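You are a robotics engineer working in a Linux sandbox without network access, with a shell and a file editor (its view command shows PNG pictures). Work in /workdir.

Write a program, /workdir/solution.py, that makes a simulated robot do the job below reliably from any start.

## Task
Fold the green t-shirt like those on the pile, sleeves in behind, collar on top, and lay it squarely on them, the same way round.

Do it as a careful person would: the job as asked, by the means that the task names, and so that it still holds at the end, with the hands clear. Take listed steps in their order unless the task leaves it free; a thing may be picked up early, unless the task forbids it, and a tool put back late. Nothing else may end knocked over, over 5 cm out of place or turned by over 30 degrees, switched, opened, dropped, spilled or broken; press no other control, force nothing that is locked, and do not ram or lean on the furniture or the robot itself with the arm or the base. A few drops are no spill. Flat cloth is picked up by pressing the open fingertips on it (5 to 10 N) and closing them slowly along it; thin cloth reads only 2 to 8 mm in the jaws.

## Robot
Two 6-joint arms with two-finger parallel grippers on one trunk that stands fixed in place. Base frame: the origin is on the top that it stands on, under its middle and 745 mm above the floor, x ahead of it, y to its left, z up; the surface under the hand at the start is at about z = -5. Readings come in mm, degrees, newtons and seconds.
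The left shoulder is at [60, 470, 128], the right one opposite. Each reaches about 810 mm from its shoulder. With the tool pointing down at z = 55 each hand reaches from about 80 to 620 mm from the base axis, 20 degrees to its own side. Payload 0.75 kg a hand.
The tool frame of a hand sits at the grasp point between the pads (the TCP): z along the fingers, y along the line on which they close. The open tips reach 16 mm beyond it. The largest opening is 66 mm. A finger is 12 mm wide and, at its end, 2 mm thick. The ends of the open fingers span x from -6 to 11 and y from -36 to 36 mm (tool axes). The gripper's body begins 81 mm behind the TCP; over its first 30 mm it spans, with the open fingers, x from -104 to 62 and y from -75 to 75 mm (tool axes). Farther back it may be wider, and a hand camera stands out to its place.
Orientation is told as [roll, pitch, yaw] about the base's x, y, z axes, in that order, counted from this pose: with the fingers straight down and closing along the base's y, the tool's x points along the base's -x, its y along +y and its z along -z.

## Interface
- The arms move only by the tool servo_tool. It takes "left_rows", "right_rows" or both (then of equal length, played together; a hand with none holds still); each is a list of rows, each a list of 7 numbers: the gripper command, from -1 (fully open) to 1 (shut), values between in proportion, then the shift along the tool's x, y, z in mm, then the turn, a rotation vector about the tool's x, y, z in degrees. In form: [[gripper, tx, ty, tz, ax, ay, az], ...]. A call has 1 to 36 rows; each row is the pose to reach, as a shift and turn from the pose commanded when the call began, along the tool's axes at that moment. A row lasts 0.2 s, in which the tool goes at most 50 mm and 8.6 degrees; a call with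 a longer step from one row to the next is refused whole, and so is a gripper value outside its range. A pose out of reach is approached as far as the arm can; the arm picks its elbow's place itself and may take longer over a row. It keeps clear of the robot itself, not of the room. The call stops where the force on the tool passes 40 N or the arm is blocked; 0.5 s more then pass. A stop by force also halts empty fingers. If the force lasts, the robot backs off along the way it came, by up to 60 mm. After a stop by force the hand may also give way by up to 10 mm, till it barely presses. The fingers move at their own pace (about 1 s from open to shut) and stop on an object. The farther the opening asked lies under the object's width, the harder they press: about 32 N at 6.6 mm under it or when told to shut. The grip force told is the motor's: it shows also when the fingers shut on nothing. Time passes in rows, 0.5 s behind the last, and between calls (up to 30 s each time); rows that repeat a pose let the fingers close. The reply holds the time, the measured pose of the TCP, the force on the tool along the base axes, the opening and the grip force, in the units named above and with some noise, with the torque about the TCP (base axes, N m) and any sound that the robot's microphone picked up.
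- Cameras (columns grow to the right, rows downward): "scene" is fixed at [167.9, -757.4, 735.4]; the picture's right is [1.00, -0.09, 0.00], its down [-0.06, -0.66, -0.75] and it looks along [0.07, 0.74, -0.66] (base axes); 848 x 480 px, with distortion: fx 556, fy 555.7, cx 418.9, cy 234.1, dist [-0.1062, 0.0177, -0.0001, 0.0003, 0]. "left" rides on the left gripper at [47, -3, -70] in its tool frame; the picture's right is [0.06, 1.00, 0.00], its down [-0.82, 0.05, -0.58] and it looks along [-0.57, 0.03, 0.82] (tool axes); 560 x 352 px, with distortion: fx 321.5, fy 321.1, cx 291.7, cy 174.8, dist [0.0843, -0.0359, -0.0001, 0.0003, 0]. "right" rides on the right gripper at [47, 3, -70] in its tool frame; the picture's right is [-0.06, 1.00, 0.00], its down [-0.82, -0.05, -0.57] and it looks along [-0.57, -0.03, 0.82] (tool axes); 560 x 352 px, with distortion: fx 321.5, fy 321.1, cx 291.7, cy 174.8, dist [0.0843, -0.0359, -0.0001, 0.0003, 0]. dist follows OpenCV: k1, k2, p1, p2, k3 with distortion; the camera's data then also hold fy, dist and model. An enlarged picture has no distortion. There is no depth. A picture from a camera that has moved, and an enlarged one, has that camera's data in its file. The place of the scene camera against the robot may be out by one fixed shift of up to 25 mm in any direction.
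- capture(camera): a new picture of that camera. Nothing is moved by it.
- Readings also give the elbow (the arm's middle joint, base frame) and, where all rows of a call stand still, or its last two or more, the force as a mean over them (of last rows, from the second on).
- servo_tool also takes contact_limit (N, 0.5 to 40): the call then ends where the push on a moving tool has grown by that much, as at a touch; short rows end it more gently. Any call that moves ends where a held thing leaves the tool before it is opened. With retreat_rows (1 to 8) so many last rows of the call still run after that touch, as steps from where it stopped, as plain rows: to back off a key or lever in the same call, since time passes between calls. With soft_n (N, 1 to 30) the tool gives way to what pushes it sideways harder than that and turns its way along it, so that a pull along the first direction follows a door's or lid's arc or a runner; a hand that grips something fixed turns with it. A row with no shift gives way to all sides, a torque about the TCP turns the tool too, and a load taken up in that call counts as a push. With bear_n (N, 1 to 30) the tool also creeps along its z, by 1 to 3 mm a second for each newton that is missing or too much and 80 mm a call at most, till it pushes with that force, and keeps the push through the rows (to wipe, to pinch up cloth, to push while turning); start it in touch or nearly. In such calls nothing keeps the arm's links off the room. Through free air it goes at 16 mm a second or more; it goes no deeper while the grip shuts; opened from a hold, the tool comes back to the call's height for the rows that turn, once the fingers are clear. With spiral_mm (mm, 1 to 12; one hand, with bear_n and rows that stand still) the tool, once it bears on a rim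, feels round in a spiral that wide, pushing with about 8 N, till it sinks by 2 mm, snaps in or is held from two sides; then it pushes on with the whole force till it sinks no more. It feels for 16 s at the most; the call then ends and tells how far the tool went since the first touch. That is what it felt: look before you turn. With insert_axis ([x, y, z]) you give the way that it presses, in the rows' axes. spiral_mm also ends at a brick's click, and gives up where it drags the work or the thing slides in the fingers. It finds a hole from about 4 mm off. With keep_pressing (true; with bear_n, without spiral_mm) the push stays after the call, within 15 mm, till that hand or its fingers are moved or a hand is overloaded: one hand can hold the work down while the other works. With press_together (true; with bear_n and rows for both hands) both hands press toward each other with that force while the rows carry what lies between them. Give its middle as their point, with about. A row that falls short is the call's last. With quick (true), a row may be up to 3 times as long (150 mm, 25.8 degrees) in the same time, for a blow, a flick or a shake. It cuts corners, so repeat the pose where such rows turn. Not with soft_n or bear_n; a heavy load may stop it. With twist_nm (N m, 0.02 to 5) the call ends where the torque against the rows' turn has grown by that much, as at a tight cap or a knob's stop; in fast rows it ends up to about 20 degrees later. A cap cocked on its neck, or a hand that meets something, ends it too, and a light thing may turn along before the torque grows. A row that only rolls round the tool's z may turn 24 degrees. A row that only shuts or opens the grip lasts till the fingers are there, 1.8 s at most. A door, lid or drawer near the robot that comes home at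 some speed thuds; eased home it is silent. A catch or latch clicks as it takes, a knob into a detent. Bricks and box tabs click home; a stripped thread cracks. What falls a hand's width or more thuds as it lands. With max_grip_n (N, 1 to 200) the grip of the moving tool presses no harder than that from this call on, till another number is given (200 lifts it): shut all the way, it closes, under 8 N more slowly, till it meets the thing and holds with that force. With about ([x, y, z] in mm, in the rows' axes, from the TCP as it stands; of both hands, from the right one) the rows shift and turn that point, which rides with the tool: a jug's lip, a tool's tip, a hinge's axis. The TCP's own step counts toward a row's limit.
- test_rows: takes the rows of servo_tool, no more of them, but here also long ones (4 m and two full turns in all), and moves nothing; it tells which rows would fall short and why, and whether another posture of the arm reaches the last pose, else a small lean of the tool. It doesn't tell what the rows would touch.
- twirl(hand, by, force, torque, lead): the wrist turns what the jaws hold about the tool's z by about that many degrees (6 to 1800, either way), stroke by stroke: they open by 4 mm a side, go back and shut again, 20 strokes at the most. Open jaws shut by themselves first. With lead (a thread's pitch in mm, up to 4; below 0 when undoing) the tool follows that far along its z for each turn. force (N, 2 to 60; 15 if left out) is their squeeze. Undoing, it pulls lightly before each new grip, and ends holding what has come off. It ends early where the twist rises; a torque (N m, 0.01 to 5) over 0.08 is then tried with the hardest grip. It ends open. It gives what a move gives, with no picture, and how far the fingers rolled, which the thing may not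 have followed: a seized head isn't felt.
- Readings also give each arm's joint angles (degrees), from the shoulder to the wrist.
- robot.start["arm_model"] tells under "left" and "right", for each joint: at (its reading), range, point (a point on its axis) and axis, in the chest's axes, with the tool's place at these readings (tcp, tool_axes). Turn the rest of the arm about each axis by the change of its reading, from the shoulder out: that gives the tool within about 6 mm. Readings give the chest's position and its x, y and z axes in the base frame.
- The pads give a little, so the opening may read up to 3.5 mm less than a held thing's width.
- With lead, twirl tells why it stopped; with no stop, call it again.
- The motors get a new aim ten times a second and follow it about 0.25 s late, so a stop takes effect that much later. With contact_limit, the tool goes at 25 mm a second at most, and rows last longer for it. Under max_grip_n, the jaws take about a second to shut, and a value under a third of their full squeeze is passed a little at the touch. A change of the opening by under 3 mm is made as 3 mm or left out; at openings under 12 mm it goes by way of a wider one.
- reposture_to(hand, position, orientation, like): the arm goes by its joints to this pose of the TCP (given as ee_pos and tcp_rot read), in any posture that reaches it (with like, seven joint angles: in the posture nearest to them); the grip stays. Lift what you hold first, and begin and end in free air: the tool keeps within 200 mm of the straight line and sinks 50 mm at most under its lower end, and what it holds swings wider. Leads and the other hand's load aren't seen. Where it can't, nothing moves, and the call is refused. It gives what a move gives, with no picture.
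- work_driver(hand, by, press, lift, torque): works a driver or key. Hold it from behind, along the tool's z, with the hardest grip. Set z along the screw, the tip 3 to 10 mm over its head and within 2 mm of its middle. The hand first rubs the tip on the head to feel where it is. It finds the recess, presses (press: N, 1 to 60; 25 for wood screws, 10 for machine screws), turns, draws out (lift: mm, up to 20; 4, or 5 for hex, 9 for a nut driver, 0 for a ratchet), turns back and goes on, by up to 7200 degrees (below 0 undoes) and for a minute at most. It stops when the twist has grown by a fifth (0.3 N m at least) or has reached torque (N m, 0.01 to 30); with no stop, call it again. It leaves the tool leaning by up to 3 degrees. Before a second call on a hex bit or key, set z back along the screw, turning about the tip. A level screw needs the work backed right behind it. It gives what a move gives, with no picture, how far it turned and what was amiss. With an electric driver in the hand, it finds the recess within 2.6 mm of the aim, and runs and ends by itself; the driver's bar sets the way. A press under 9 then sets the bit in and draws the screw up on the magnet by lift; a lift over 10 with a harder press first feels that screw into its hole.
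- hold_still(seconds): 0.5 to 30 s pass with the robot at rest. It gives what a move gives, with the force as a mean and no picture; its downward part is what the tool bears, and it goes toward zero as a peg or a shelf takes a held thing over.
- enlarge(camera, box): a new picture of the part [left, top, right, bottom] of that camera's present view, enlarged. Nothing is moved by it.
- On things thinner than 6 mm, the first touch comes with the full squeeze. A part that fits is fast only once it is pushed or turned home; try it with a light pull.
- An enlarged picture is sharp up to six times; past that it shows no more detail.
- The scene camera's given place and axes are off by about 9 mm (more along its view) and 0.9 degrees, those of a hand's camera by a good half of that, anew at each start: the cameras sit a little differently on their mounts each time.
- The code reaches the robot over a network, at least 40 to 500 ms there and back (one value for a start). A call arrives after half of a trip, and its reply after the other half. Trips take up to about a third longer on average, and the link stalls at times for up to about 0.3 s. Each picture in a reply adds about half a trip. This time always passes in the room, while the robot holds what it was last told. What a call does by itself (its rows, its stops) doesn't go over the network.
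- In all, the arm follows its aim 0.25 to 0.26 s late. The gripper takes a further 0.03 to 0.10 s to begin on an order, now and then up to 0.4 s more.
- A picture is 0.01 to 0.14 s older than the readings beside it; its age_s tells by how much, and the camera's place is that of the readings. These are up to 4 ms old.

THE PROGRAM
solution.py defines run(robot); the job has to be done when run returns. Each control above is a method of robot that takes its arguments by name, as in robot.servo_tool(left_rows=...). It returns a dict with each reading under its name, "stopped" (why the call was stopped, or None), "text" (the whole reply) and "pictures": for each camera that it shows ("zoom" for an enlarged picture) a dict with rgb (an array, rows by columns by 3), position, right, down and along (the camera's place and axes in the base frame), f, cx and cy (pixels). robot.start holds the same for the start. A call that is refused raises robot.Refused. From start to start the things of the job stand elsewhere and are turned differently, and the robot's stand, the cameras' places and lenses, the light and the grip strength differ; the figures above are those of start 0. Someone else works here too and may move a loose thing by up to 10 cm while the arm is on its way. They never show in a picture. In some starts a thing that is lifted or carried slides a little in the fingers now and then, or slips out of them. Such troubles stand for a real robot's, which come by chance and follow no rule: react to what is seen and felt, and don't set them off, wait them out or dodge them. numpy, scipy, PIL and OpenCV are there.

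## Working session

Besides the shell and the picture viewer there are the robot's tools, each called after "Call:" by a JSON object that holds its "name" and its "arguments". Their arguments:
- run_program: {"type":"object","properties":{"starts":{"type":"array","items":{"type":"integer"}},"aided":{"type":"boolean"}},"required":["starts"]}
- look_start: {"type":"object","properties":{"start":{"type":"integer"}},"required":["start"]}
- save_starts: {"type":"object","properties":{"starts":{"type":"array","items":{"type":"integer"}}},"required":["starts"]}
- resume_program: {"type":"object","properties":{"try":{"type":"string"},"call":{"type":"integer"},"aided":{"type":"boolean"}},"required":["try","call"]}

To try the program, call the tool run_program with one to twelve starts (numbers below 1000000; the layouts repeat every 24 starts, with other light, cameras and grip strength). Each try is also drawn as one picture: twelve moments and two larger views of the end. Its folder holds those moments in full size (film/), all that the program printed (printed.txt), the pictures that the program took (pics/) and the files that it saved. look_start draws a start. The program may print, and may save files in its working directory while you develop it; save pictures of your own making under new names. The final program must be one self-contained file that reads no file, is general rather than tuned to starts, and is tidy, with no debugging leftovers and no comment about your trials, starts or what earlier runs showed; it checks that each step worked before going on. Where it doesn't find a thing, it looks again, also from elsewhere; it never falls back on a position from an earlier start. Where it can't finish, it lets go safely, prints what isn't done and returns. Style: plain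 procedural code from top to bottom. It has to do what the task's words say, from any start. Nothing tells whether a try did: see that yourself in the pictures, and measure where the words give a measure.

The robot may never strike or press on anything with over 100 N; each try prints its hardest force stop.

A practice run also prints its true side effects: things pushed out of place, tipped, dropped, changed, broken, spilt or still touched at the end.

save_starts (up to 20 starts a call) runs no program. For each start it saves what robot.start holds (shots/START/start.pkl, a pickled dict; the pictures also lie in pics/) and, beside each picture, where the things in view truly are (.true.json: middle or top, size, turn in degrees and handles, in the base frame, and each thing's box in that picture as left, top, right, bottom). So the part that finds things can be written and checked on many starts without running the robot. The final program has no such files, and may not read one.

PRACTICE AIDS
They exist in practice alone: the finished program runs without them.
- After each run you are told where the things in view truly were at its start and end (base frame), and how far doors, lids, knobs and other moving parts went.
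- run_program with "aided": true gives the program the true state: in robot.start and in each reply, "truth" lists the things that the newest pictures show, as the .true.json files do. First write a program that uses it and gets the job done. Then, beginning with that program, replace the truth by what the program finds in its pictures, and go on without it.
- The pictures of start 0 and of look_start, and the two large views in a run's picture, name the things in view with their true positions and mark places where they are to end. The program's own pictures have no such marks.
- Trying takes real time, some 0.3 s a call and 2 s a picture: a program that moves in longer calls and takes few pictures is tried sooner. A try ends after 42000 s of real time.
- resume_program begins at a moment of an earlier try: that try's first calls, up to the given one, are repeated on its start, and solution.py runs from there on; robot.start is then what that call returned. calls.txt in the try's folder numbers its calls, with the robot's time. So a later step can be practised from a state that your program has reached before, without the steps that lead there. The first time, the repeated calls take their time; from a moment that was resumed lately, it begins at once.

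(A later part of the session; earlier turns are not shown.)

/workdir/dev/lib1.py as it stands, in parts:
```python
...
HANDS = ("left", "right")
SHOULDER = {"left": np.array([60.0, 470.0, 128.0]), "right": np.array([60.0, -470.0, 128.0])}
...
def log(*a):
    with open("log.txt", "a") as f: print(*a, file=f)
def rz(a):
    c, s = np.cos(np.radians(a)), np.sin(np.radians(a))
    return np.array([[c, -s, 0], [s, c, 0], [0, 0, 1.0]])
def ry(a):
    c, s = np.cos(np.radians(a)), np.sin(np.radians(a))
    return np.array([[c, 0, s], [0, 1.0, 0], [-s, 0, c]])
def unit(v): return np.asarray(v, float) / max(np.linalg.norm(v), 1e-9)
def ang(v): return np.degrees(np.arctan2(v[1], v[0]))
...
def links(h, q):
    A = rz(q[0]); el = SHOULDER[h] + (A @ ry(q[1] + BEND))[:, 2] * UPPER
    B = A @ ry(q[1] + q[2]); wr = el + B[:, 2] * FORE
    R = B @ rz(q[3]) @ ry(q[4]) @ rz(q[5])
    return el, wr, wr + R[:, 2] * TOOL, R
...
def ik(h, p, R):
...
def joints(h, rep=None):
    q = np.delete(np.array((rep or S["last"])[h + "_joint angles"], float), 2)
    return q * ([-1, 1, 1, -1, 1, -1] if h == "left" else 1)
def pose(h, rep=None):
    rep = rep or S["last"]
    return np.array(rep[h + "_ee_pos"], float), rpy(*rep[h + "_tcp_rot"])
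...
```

View /workdir/v/m.png

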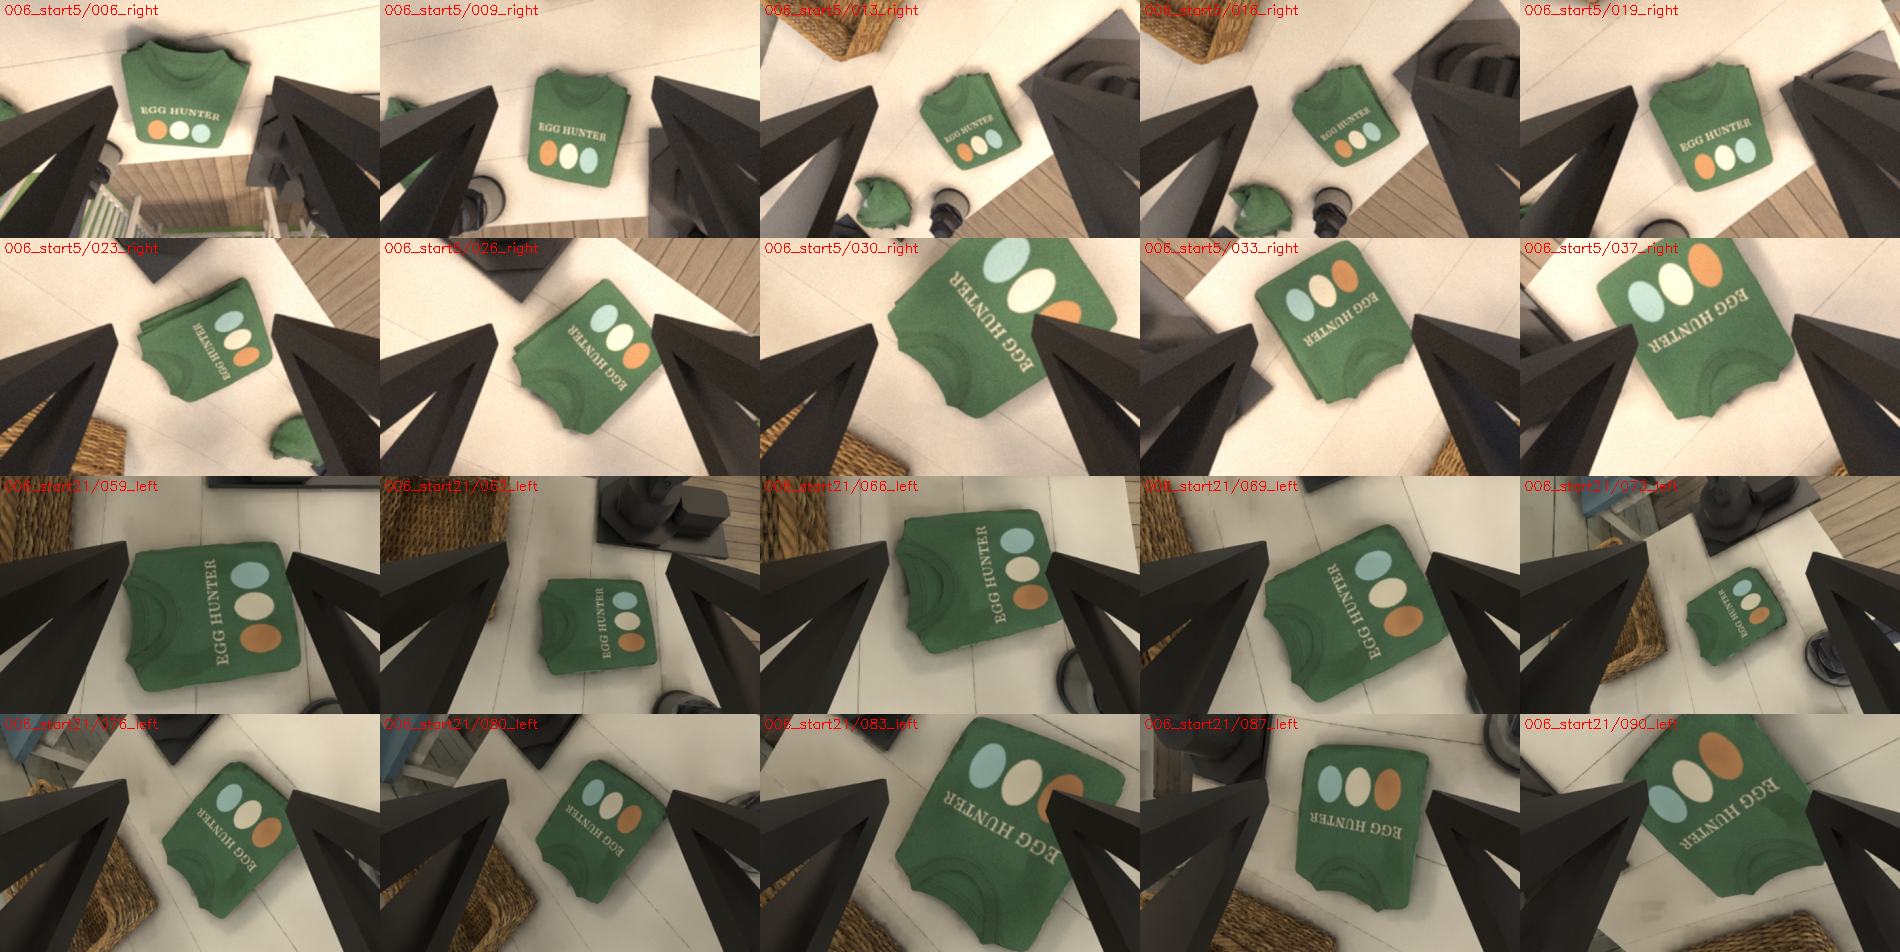

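```bash
cd /workdir; cat > dev/cal1.py <<'EOF'
exec(open('/workdir/dev/lib1.py').read())
import glob
def greenness(rgb):
    f=cv2.GaussianBlur(rgb.astype(np.float32),(0,0),0.8)+8
    return np.log(f[...,1]/np.maximum(f[...,0],f[...,2]))
def eggs(p):
    g=greenness(p['rgb']); m=g>0.12
    if m.sum()<300: return None
    v=cv2.GaussianBlur(p['rgb'][...,0].astype(np.float32),(0,0),0.8); base=np.median(v[m])
    b=(v>base*1.6+8).astype(np.uint8)
    n,lab,st,ce=cv2.connectedComponentsWithStats(b)
    out=[]
    for i in range(1,n):
        if not 60<st[i,4]<9000: continue
        mi=(lab==i).astype(np.uint8)
        ring=(cv2.dilate(mi,np.ones((7,7)))>0)&(cv2.dilate(b,np.ones((3,3)))==0)
        if ring.sum()==0 or (g[ring]>0.06).mean()<0.93: continue
        x,y,w,h=st[i,:4]
        if x==0 or y==0 or x+w==b.shape[1] or y+h==b.shape[0]: continue
        P=np.argwhere(mi); C=np.cov(P.T)
        if st[i,4]/(4*np.pi*np.sqrt(np.linalg.det(C)))<0.975: continue
        col=p['rgb'][mi>0].mean(0)
        out.append((st[i,4],col[0]/col[2],ce[i]))
    out.sort(key=lambda o:-o[0]); out=out[:3]
    if len(out)<3 or out[2][0]<0.5*out[0][0]: return None
    out.sort(key=lambda o:-o[1])
    return np.array([o[2] for o in out])
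data={}
for d in sorted(glob.glob('/workdir/runs/006_start*')):
    s=int(d.split('start')[-1]); obs=[]; pile=None
    for f in sorted(glob.glob(d+'/snap*.pkl'))[:29]:
        r=pickle.load(open(f,'rb')); (cam,p),=r['pictures'].items()
        for t in r['truth']:
            if t['name'].startswith('folded') and (pile is None or t['centre'][2]>pile['centre'][2]): pile=t
        e=eggs(p)
        if e is None: continue
        K=np.array([[p['f'],0,p['cx']],[0,p['fy'],p['cy']],[0,0,1]])
        n=cv2.undistortPoints(e[None],K,p['dist'])[:,0]
        obs.append(dict(cam=cam,n=n,f=p['f'],pos=p['position'],R=np.c_[p['right'],p['down'],p['along']],q=None if cam=='scene' else joints(cam,r['read']),read=r['read'],cmd=r['cmd'],file=f))
    data[s]=(pile,obs); print(s,len(obs),[o['cam'][0] for o in obs].count('l'),pile['centre'],pile['yaw'],pile['foot_top_z'])
pickle.dump(data,open('/workdir/dev/cal1.pkl','wb'))
EOF
python3 dev/cal1.py
cat > dev/cal2.py <<'EOF'
exec(open('/workdir/dev/lib1.py').read())
from scipy.optimize import least_squares
data=pickle.load(open('/workdir/dev/cal1.pkl','rb'))
for s in (5,21,1):
    pile,obs=data[s]; print('start',s)
    for o in obs:
        z=pile['foot_top_z'][1]-2
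        d=np.c_[o['n'],np.ones(3)]@o['R'].T
        P=o['pos']+d*((z-o['pos'][2])/d[:,2])[:,None]
        L=(P-pile['centre'])@rz(pile['yaw'])
        extra=''
        if o['q'] is not None:
            p,R=pose(o['cam'],o['read']); extra=R.T@(o['pos']-p)
        print(o['cam'][0],L[1,:2],'len %.1f ang %.1f'%(np.linalg.norm(L[2]-L[0]),ang(L[2]-L[0])),o['q'],'h',o['pos'][2],extra)
EOF
python3 dev/cal2.py
```

```text
0 13 12 [165.0, -178.0, 26.0] -108.0 [15.0, 36.0]
1 24 11 [143.0, -234.0, 22.0] -124.0 [12.0, 32.0]
11 23 11 [135.0, -205.0, 24.0] -84.0 [14.0, 35.0]
14 25 12 [215.0, -211.0, 25.0] -98.0 [15.0, 35.0]
17 22 11 [188.0, -169.0, 24.0] -97.0 [13.0, 34.0]
2 20 7 [94.0, -242.0, 22.0] -96.0 [12.0, 33.0]
21 23 13 [166.0, -163.0, 23.0] -83.0 [12.0, 33.0]
4 20 11 [198.0, -208.0, 22.0] -90.0 [12.0, 32.0]
5 15 5 [170.0, -216.0, 25.0] -99.0 [15.0, 36.0]
7 18 4 [166.0, -179.0, 22.0] -85.0 [11.0, 32.0]
8 21 9 [101.0, -200.0, 29.0] -72.0 [19.0, 40.0]
9 20 11 [165.0, -208.0, 29.0] -88.0 [18.0, 39.0]
start 5
r [-20.  -75.9] len 86.0 ang 3.9 [  30.3    6.4   79.1   10.5  101.2 -148.9] h 307.5 [ 48.    3.6 -70.5]
r [ -4.7 -87.1] len 83.0 ang 1.4 [  79.1  -33.3   98.5  -28.    96.9 -109.2] h 451.5 [ 47.6   3.4 -70.5]
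r [-18.9 -80.4] len 85.4 ang 2.6 [  41.4  -23.2   74.8  -12.   117.2 -102.5] h 497.8 [ 47.9   3.3 -70.6]
r [-11.3 -80.8] len 83.2 ang 1.6 [ 64.3  -7.2  80.5 -21.5 110.9 -97.8] h 414.9 [ 47.8   3.5 -70.3]
r [-22.5 -76.4] len 88.8 ang 0.5 [ 44.3 -45.2 113.3  10.9 114.2  -8.8] h 367.4 [ 48.2   3.2 -70.7]
r [-19.9 -72.3] len 86.0 ang 0.3 [ 43.3 -10.7  94.5  16.6 122.9   4.3] h 377.3 [ 47.6   3.1 -70.5]
r [-13.6 -71.7] len 84.8 ang -0.8 [ 44.9 -16.8 112.5  30.4  84.3  78.7] h 314.7 [ 47.6   3.2 -70.4]
r [ -7.4 -79.4] len 82.1 ang -0.8 [ 71.3  -3.2  87.7  15.1 100.9  92.5] h 347.3 [ 47.8   3.3 -70.4]
r [-22.1 -62.7] len 87.7 ang 1.5 [  6.3  -7.1 114.5  48.9  85.  124.4] h 279.1 [ 48.1   3.2 -70.8]
r [ -9.6 -81.8] len 82.3 ang 1.1 [ 61.3  -8.1  56.4  24.4 107.4 143.5] h 548.6 [ 48.    3.6 -70.7]
l [-15.8 -64.2] len 79.1 ang 0.8 [ -74.4   18.2   67.6  -17.4   47.9 -151.5] h 366.2 [ 47.4  -3.3 -68.3]
l [-24.6 -67. ] len 78.1 ang -0.5 [ -82.5   13.9   36.3  -24.8   94.5 -101.4] h 520.9 [ 47.1  -3.3 -68.1]
l [-17.7 -65.7] len 78.7 ang -0.1 [-66.5   7.8  80.9 -46.8  69.6 -73.5] h 372.0 [ 47.2  -3.5 -68.5]
l [-18.3 -62.2] len 79.2 ang 0.3 [-53.2  32.2  38.9 -50.2 103.3 -52. ] h 384.1 [ 47.3  -3.3 -68.2]
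l [-20.7 -57.7] len 77.3 ang 1.8 [-81.   -4.6 100.9  38.6  23.4 127.1] h 386.9 [ 47.1  -3.1 -68.1]
start 21
s [  0.5 -65.4] len 81.7 ang -0.1 None h 844.2 
r [-13.9 -36.2] len 82.7 ang 0.2 [  71.6  -36.8  103.   -10.    80.8 -143. ] h 443.2 [ 47.6   3.2 -70.5]
r [ -4.6 -40.3] len 78.4 ang 0.1 [ 59.7   9.6  79.8  22.7 115.8  53.2] h 334.6 [ 47.8   3.5 -70.7]
r [ -5.3 -31.6] len 82.3 ang -2.0 [ 73.6 -38.8  96.   18.  108.3  65.2] h 448.8 [ 47.8   3.4 -70.8]
r [ 22.2 -55.5] len 75.9 ang -1.0 [ 14.2 -57.4 141.8  56.   77.   98.2] h 342.7 [ 47.9   3.4 -70.5]
r [ 14.2 -42.5] len 76.3 ang -1.7 [ 21.9  -8.2 103.2  53.8  92.2 101.1] h 367.1 [ 47.6   3.5 -70.4]
r [ -8.5 -44.4] len 80.3 ang -2.2 [ 42.9   1.7  51.3  45.8 111.3 127.7] h 542.6 [ 47.4   3.2 -70.7]
r [ -7.1 -42.9] len 79.5 ang -2.6 [ 26.6  10.4  49.3  56.7 112.9 137. ] h 513.8 [ 47.8   3.2 -70.1]
r [-12.2 -40.2] len 81.2 ang -1.8 [ 57.9 -15.   63.2  21.1  95.6 155. ] h 566.2 [ 47.7   3.4 -70.4]
r [-10.  -37.4] len 81.3 ang -2.0 [ 44.3 -20.1  58.2  20.2 100.3 164.7] h 608.3 [ 47.7   3.4 -70.5]
l [-11.2 -62.5] len 81.3 ang 3.2 [ -75.8   27.3   62.3  -12.6   48.4 -161.6] h 306.4 [ 47.1  -3.  -68.4]
l [-14.4 -71.4] len 81.4 ang 2.5 [ -64.1   16.7   61.   -28.5   54.9 -154.7] h 423.6 [ 47.4  -3.1 -68.4]
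l [ -9.9 -65.5] len 82.5 ang 3.5 [ -63.8   28.5   59.7  -32.    61.1 -145.4] h 306.9 [ 47.2  -3.2 -68.2]
l [-14.5 -63.5] len 81.2 ang 2.6 [ -77.8   34.8   45.7  -15.5   63.8 -142.9] h 317.5 [ 47.2  -3.2 -68.5]
l [-29.8 -71. ] len 77.9 ang 1.6 [ -83.6   -3.9   72.1  -12.    56.7 -141.2] h 507.1 [ 47.2  -3.3 -68.4]
l [-22.5 -66.8] len 78.1 ang 2.1 [ -83.8   13.1   73.8  -12.1   49.4 -121.8] h 357.0 [ 47.4  -3.1 -68.5]
l [-25.1 -67. ] len 77.9 ang 1.8 [ -81.     8.8   74.7  -19.3   56.7 -112.4] h 381.5 [ 47.2  -3.4 -68.7]
l [-23.1 -62.8] len 78.6 ang 2.0 [-74.7  24.4  62.3 -28.9  72.  -77.9] h 307.0 [ 47.4  -3.2 -68.5]
l [-23.4 -54.1] len 78.2 ang 2.5 [-80.5  51.2  19.7 -11.2 105.9 -48. ] h 244.0 [ 47.4  -2.9 -68.2]
l [-16.2 -40.3] len 76.8 ang 5.0 [-78.2  13.7  80.7  14.   69.6  56.5] h 260.7 [ 47.5  -3.3 -68.3]
l [ -9.9 -51.2] len 79.6 ang 4.6 [-68.8  28.9  35.8   7.1  99.9  90.9] h 369.7 [ 47.4  -3.  -68.8]
l [ -8.3 -48. ] len 80.0 ang 5.8 [-65.7  42.4  32.8  -7.3  93.1  96.8] h 253.5 [ 47.2  -3.1 -68.5]
l [-10.5 -60.2] len 79.6 ang 4.0 [-60.7   3.8  63.3  -0.8  79.  111.3] h 438.2 [ 47.2  -2.9 -68.5]
start 1
r [-22.6 -47.4] len 83.1 ang 0.4 [  59.   -19.5   65.9   -4.9  103.2 -165.7] h 550.3 [ 47.6   3.5 -70.5]
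r [-26.8 -48.1] len 83.0 ang 1.1 [  79.4   -9.6   60.5  -28.3  114.7 -141.3] h 530.5 [ 47.6   3.3 -70.5]
r [  6.7 -20.8] len 80.0 ang 0.4 [  15.2  -27.5   97.2    4.8  111.1 -119.7] h 393.3 [ 47.7   3.3 -70.5]
r [-22.2 -39.1] len 78.8 ang 3.5 [  64.5   16.1   83.8  -15.6  106.  -111.7] h 242.0 [ 47.8   3.5 -70.1]
r [-19.2 -40.6] len 83.7 ang 1.7 [ 80.9 -12.8  84.  -25.  115.7 -85.1] h 431.9 [ 47.6   3.3 -70.4]
r [ -5.9 -45.6] len 84.3 ang 3.0 [ 71.3  12.3  95.9  -7.8 116.3 -35.3] h 255.1 [ 47.8   3.5 -70.5]
r [  2.  -56.8] len 82.9 ang 1.6 [ 44.9  15.9  84.1  34.8 122.4  61.1] h 307.8 [ 47.6   3.4 -70.4]
r [  4.9 -58.8] len 83.4 ang 1.5 [ 40.  -28.7 127.4  45.3  79.   80.7] h 315.6 [ 47.6   3.2 -70.3]
r [ -2.7 -65.5] len 82.6 ang 1.2 [ 67.5  23.7  75.5  22.7 117.1  84. ] h 254.9 [ 47.8   3.3 -70.5]
r [ -1.2 -58.7] len 83.6 ang 0.6 [ 58.3 -30.2 102.8  29.2  99.7  90.8] h 417.1 [ 47.6   3.3 -70.6]
r [ -1. -52.] len 83.0 ang 0.7 [ 17.6 -48.2 138.7  45.9  77.4 126.6] h 312.3 [ 47.7   3.4 -70.8]
r [  7.8 -55.4] len 82.2 ang -0.4 [-38.6 -67.  142.   60.7 101.2 130.6] h 345.3 [ 47.7   3.5 -70.5]
r [-21.7 -62.2] len 82.7 ang 0.6 [ 75.5 -13.2  76.6  -0.1 100.2 164.8] h 457.7 [ 47.2   3.2 -70.5]
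l [ -9.  -62.2] len 80.1 ang 0.6 [ -78.2   29.6   59.1  -10.5   44.6 -166.2] h 312.7 [ 47.4  -3.1 -68.4]
l [-17.3 -59.8] len 79.0 ang 0.9 [ -64.6   27.    30.2  -29.7   76.4 -157.7] h 492.2 [ 47.1  -3.3 -68.2]
l [-14.5 -63.5] len 79.9 ang -0.3 [ -78.8   16.8   56.   -26.4   68.  -110.4] h 427.5 [ 47.1  -3.  -68.3]
l [-19.5 -63.8] len 78.6 ang 0.0 [-58.7  22.   50.4 -53.7  81.1 -90.5] h 445.1 [ 47.2  -3.1 -68.3]
l [-16.8 -64.2] len 78.1 ang 0.2 [-60.4  40.   50.6 -64.8  75.9 -74. ] h 302.9 [ 47.6  -3.2 -68.2]
l [-19.7 -61.9] len 79.7 ang -0.4 [-78.8  16.3  38.1 -25.8 105.1 -60.2] h 468.4 [ 47.2  -3.  -68.4]
l [-20.1 -66.3] len 78.7 ang -1.2 [-80.4  -8.   81.9 -26.2  80.  -54.7] h 418.1 [ 47.6  -2.9 -68.3]
l [-19.8 -66.6] len 77.9 ang -0.4 [-62.6  23.5  61.8 -49.2  84.1 -49.6] h 344.5 [ 47.3  -3.  -68.2]
l [-12.9 -75.1] len 77.8 ang -1.4 [-67.4   7.7 108.3 -82.1  45.2 -23.9] h 262.6 [ 47.1  -3.4 -68.3]
l [-21.6 -66.8] len 76.8 ang -0.8 [-65.1  34.4  59.9 -45.1  85.3 -19.5] h 240.0 [ 47.4  -2.8 -68.3]
l [-16.7 -55.2] len 77.0 ang 1.0 [-68.9  33.8  47.8  -5.2  70.3 107.7] h 273.7 [ 47.1  -3.2 -68.6]
```

```bash
cd /workdir; cat > dev/cal3.py <<'EOF'
exec(open('/workdir/dev/lib1.py').read())
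np.set_printoptions(precision=2, suppress=True, linewidth=200)
from scipy.optimize import minimize
from scipy.linalg import cho_factor, cho_solve
data=pickle.load(open('/workdir/dev/cal1.pkl','rb'))
def axes(h,q):
    el,wr,p,R=links(h,q); A=rz(q[0]); B=A@ry(q[1]+q[2]); C=B@rz(q[3]); s=SHOULDER[h]
    ax=np.array([[0,0,1.],A[:,1],A[:,1],B[:,2],C[:,1],R[:,2]]); pt=np.array([s,s,el,wr,wr,wr])
    ms=[(0.8,(s+el)/2,1),(0.7,(el+wr)/2,2),(0.9,wr+R@[-10,0,90],5)]
    tq=np.array([sum(ax[j]@np.cross(c-pt[j],[0,0,-9.81e-3*m]) for m,c,k in ms if j<=k) for j in range(6)])
    return ax,pt,tq,np.array([unit(el-s),unit(wr-el),R[:,2]])
EG=np.array([[-41,-60,8],[0,-60,8],[41,-60,8.]])
names=['off1','off2','off3','off4','off5','off6','mrot','mtr','btilt','btr','len','comp','foc','pile','n1','n2','n3','n4','n5','n6','px','lash']
blocks=[]
for s,(pile,obs) in data.items():
    obs=[o for o in obs if o['cam']!='scene']
    X=pile['centre']+EG@rz(pile['yaw']).T
    n=len(obs)*6; y=np.zeros(n); G=np.zeros((n,9+5+3)); Z={k:[] for k in names}
    F={k:np.zeros((n,w)) for k,w in zip(names,[2]*6+[6,6,4,6,6,10,2,4]+[len(obs)]*6+[n,6])}
    F['px']=np.eye(n)
    for i,o in enumerate(obs):
        a=HANDS.index(o['cam']); sl=slice(6*i,6*i+6)
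        C=(X-o['pos'])@o['R']; nn=C[:,:2]/C[:,2:]; y[sl]=((o['n']-nn)*o['f']).ravel()
        J=np.array([np.array([[1,0,-u],[0,1,-v]])@o['R'].T*o['f']/c[2] for (u,v),c in zip(nn,C)])
        tr=lambda d:-(J@d).ravel()
        ro=lambda ax,pt:-np.einsum('kij,kj->ki',J,np.cross(ax,X-pt)).ravel()*np.pi/180
        ax,pt,tq,ld=axes(o['cam'],o['q'])
        for j in range(6):
            v=ro(ax[j],pt[j]); F[f'off{j+1}'][sl,a]=v; F[f'n{j+1}'][sl,i]=v
            if j>0: G[sl,8+j]=v*tq[j]; F['comp'][sl,a*5+j-1]=v*tq[j]/[1,5,3,.3,.3,.05][j]
            if j>2: G[sl,11+j]=v*np.tanh(tq[j]/[0,0,0,.05,.05,.01][j]); F['lash'][sl,a*3+j-3]=G[sl,11+j]
        for k in range(3):
            F['mrot'][sl,3*a+k]=ro(o['R'][:,k],o['pos']); F['mtr'][sl,3*a+k]=tr(o['R'][:,k]); F['btr'][sl,3*a+k]=tr(np.eye(3)[k]); F['len'][sl,3*a+k]=tr(ld[k])
            F['pile'][sl,k]=tr(np.eye(3)[k])
            if k<2: F['btilt'][sl,2*a+k]=ro(np.eye(3)[k],SHOULDER[o['cam']])
            for e in range(3): G[6*i+2*e:6*i+2*e+2,3*e+k]=J[e]@rz(pile['yaw'])[:,k]
        F['pile'][sl,3]=ro(np.eye(3)[2],np.array(pile['centre']))
        F['foc'][sl,a]=(nn*o['f']).ravel()*0.01
    blocks.append((s,y,G,F,[F[k]@F[k].T for k in names]))
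def nll(ls,ret=False):
    v=np.exp(2*ls); H=np.eye(17)*1e-3; b=np.zeros(17); tot=0
    for s,y,G,F,Ks in blocks:
        c=cho_factor(sum(a*K for a,K in zip(v,Ks))); W=cho_solve(c,np.c_[G,y])
        H+=G.T@W[:,:-1]; b+=G.T@W[:,-1]; tot+=y@W[:,-1]+2*np.log(np.diag(c[0])).sum()
    g=np.linalg.solve(H,b)
    if ret: return g,np.sqrt(np.diag(np.linalg.inv(H)))
    return 0.5*(tot-b@g+np.linalg.slogdet(H)[1])
x0=np.log([1]*6+[.3,3,.2,2,1,.2,.3,.3]+[.2]*6+[.3,.2])
r=minimize(nll,x0,method='L-BFGS-B',bounds=[(-5,3)]*len(x0),options=dict(maxiter=40))
print(r.fun,{k:round(float(v),2) for k,v in zip(names,np.exp(r.x))})
g,sd=nll(r.x,True); print(EG+g[:9].reshape(3,3)); print('comp',g[9:14],sd[9:14],'lash',g[14:],sd[14:],sd[:3])
v=np.exp(2*r.x)
for s,y,G,F,Ks in blocks:
    al=np.linalg.solve(sum(a*K for a,K in zip(v,Ks)),y-G@g)
    o=np.array([v[j]*F[names[j]].T@al for j in range(6)]); print(s,o[:,0],o[:,1],v[6]*F['mrot'].T@al)
EOF
OMP_NUM_THREADS=1 python3 dev/cal3.py
```

```text
-1103.6685233677601 {'off1': 1.03, 'off2': 0.03, 'off3': 0.39, 'off4': 2.4, 'off5': 1.69, 'off6': 2.02, 'mrot': 0.29, 'mtr': 5.43, 'btilt': 0.31, 'btr': 2.34, 'len': 0.45, 'comp': 0.04, 'foc': 0.39, 'pile': 0.8, 'n1': 0.01, 'n2': 0.02, 'n3': 0.03, 'n4': 0.04, 'n5': 0.02, 'n6': 0.02, 'px': 0.07, 'lash': 0.01}
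[[-41.61 -60.12   6.35]
 [ -0.91 -59.76   2.64]
 [ 40.02 -59.57   5.  ]]
comp [ 0.01 -0.    0.06 -0.01 -1.13] [0.   0.01 0.06 0.05 0.57] lash [ 0.   -0.01  0.02] [0.01 0.01 0.02] [0.63 0.67 0.63]
0 [ 0.15 -0.   -0.49 -0.26  1.1  -2.89] [-0.39  0.    0.21 -3.21  0.35  1.49] [-0.15 -0.08 -0.14  0.05  0.03  0.05]
1 [ 0.08  0.   -0.05 -1.14 -0.71 -0.68] [-1.01 -0.01 -0.03  2.36  0.88  0.01] [ 0.11  0.16  0.1  -0.29 -0.08 -0.07]
11 [ 1.29 -0.    0.23 -4.9  -0.76  1.27] [-0.53  0.    0.01  1.32  0.12  2.46] [-0.25 -0.16 -0.08 -0.1  -0.37 -0.2 ]
14 [ 0.02  0.   -0.26 -0.48 -0.66 -1.26] [ 0.56 -0.   -0.06 -2.2  -1.47 -1.1 ] [-0.25 -0.19 -0.15  0.42 -0.03 -0.04]
17 [ 0.32 -0.    0.21 -2.14 -1.7  -1.49] [-0.46  0.    0.05  0.97 -0.26 -2.58] [-0.05 -0.34 -0.27 -0.    0.42  0.24]
2 [ 0.39  0.    0.37 -0.52  0.55  1.71] [-0.07  0.   -0.47 -0.89  2.57 -0.26] [ 0.17  0.35  0.3  -0.1  -0.24 -0.16]
21 [-1.13 -0.   -0.04  1.   -1.98  2.14] [-1.43  0.   -0.38  3.57  2.46 -0.36] [ 0.1   0.35  0.3  -0.1   0.46  0.31]
4 [-0.77 -0.   -0.27  2.75  2.09  2.82] [ 1.33  0.01  0.47 -3.32  0.55  2.38] [-0.28 -0.27 -0.12 -0.43 -0.01  0.07]
5 [-0.62 -0.   -0.26  0.77 -1.12  0.03] [ 0.61  0.   -0.16 -3.21  0.99 -0.24] [ 0.16 -0.09 -0.06  0.2  -0.31 -0.22]
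7 [ 1.37 -0.   -0.2  -3.24  1.33 -4.73] [ 0.55 -0.   -0.1  -0.43 -2.39 -0.16] [ 0.16  0.21  0.04 -0.49 -0.11 -0.07]
8 [-1.61 -0.   -1.29  1.07 -4.99  1.24] [-2.62 -0.    0.17  2.6   1.84  3.63] [-0.16  0.27  0.23 -0.06 -0.18 -0.06]
9 [-0.04  0.    0.15 -0.01 -0.09 -2.16] [ 1.21 -0.    0.24 -4.31 -0.09 -0.77] [-0.32  0.16  0.05 -0.15  0.32  0.22]
```

```bash
cd /workdir
cat > dev/sag.py <<'EOF'
exec(open('/workdir/dev/cal3.py').read().split("EG=")[0])
import glob
rows=[]
for d in sorted(glob.glob('/workdir/runs/006_start*')):
    prev={}
    for f in sorted(glob.glob(d+'/snap*.pkl'))[1:29]:
        r=pickle.load(open(f,'rb')); (h,p),=r['pictures'].items()
        qc=ik(h,*r['cmd'][h]); qm=joints(h,r['read'])
        if qc is None: continue
        if h in prev: rows.append((int(d.split('start')[-1]),HANDS.index(h),*(qm-qc),*axes(h,qc)[2],*np.sign(qc-prev[h]),*(pose(h,r['read'])[0]-r['cmd'][h][0])))
        prev[h]=qc
A=np.array(rows)
for j in range(6):
    X=np.c_[np.ones(len(A)),A[:,8+j],A[:,14+j]]; c=np.linalg.lstsq(X,A[:,2+j],rcond=None)[0]
    print(j,c,'sd',A[:,2+j].std(),(A[:,2+j]-X@c).std())
print(A[:,20:].mean(0),A[:,20:].std(0))
for s in (0,1,2,4):
  for a in (0,1): print(s,a,A[(A[:,0]==s)&(A[:,1]==a),2:8].mean(0),A[(A[:,0]==s)&(A[:,1]==a),2:8].std(0))
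EOF
python3 dev/sag.py
```

```text
0 [ 0.2  0.  -0.1] sd 0.7764913844517274 0.7704313581496229
1 [-0.5   0.23 -0.55] sd 0.7598728646614584 0.44826926632635417
2 [ 0.21 -0.06 -0.31] sd 0.9315319067309803 0.8767579802491885
3 [-0.09  2.01  0.16] sd 1.1097523350968244 0.893029067052764
4 [-0.    0.61 -0.02] sd 0.5537467837584666 0.5263619972124929
5 [-0.09  0.67 -0.09] sd 0.6439949034137509 0.6436086767350064
[ 0.54 -0.74 -6.42] [2.29 2.6  5.34]
0 0 [-0.22  0.57  0.38  1.09 -0.07 -0.48] [0.36 0.49 0.55 0.39 0.34 0.36]
0 1 [ 0.55  0.26  0.16 -0.97  0.02  0.1 ] [0.42 0.43 0.38 0.36 0.33 0.47]
1 0 [ 0.    1.13 -0.51  0.95  0.47 -0.44] [0.34 0.71 1.17 0.28 0.44 0.42]
1 1 [ 0.48  0.23  0.21 -0.88 -0.15 -0.2 ] [0.63 0.39 0.48 0.43 0.39 0.41]
2 0 [-0.23  1.35 -0.57  1.02  0.4  -0.44] [0.26 0.65 0.91 0.35 0.49 0.31]
2 1 [ 0.79  0.14  0.32 -1.24 -0.3   0.32] [1.35 0.42 0.58 0.95 0.38 1.11]
4 0 [-0.25  0.92 -0.16  1.08  0.3  -0.63] [0.33 1.01 1.21 0.5  0.58 0.42]
4 1 [ 0.37  0.41  0.23 -0.75  0.    0.01] [0.37 0.52 0.51 0.29 0.2  0.34]
```

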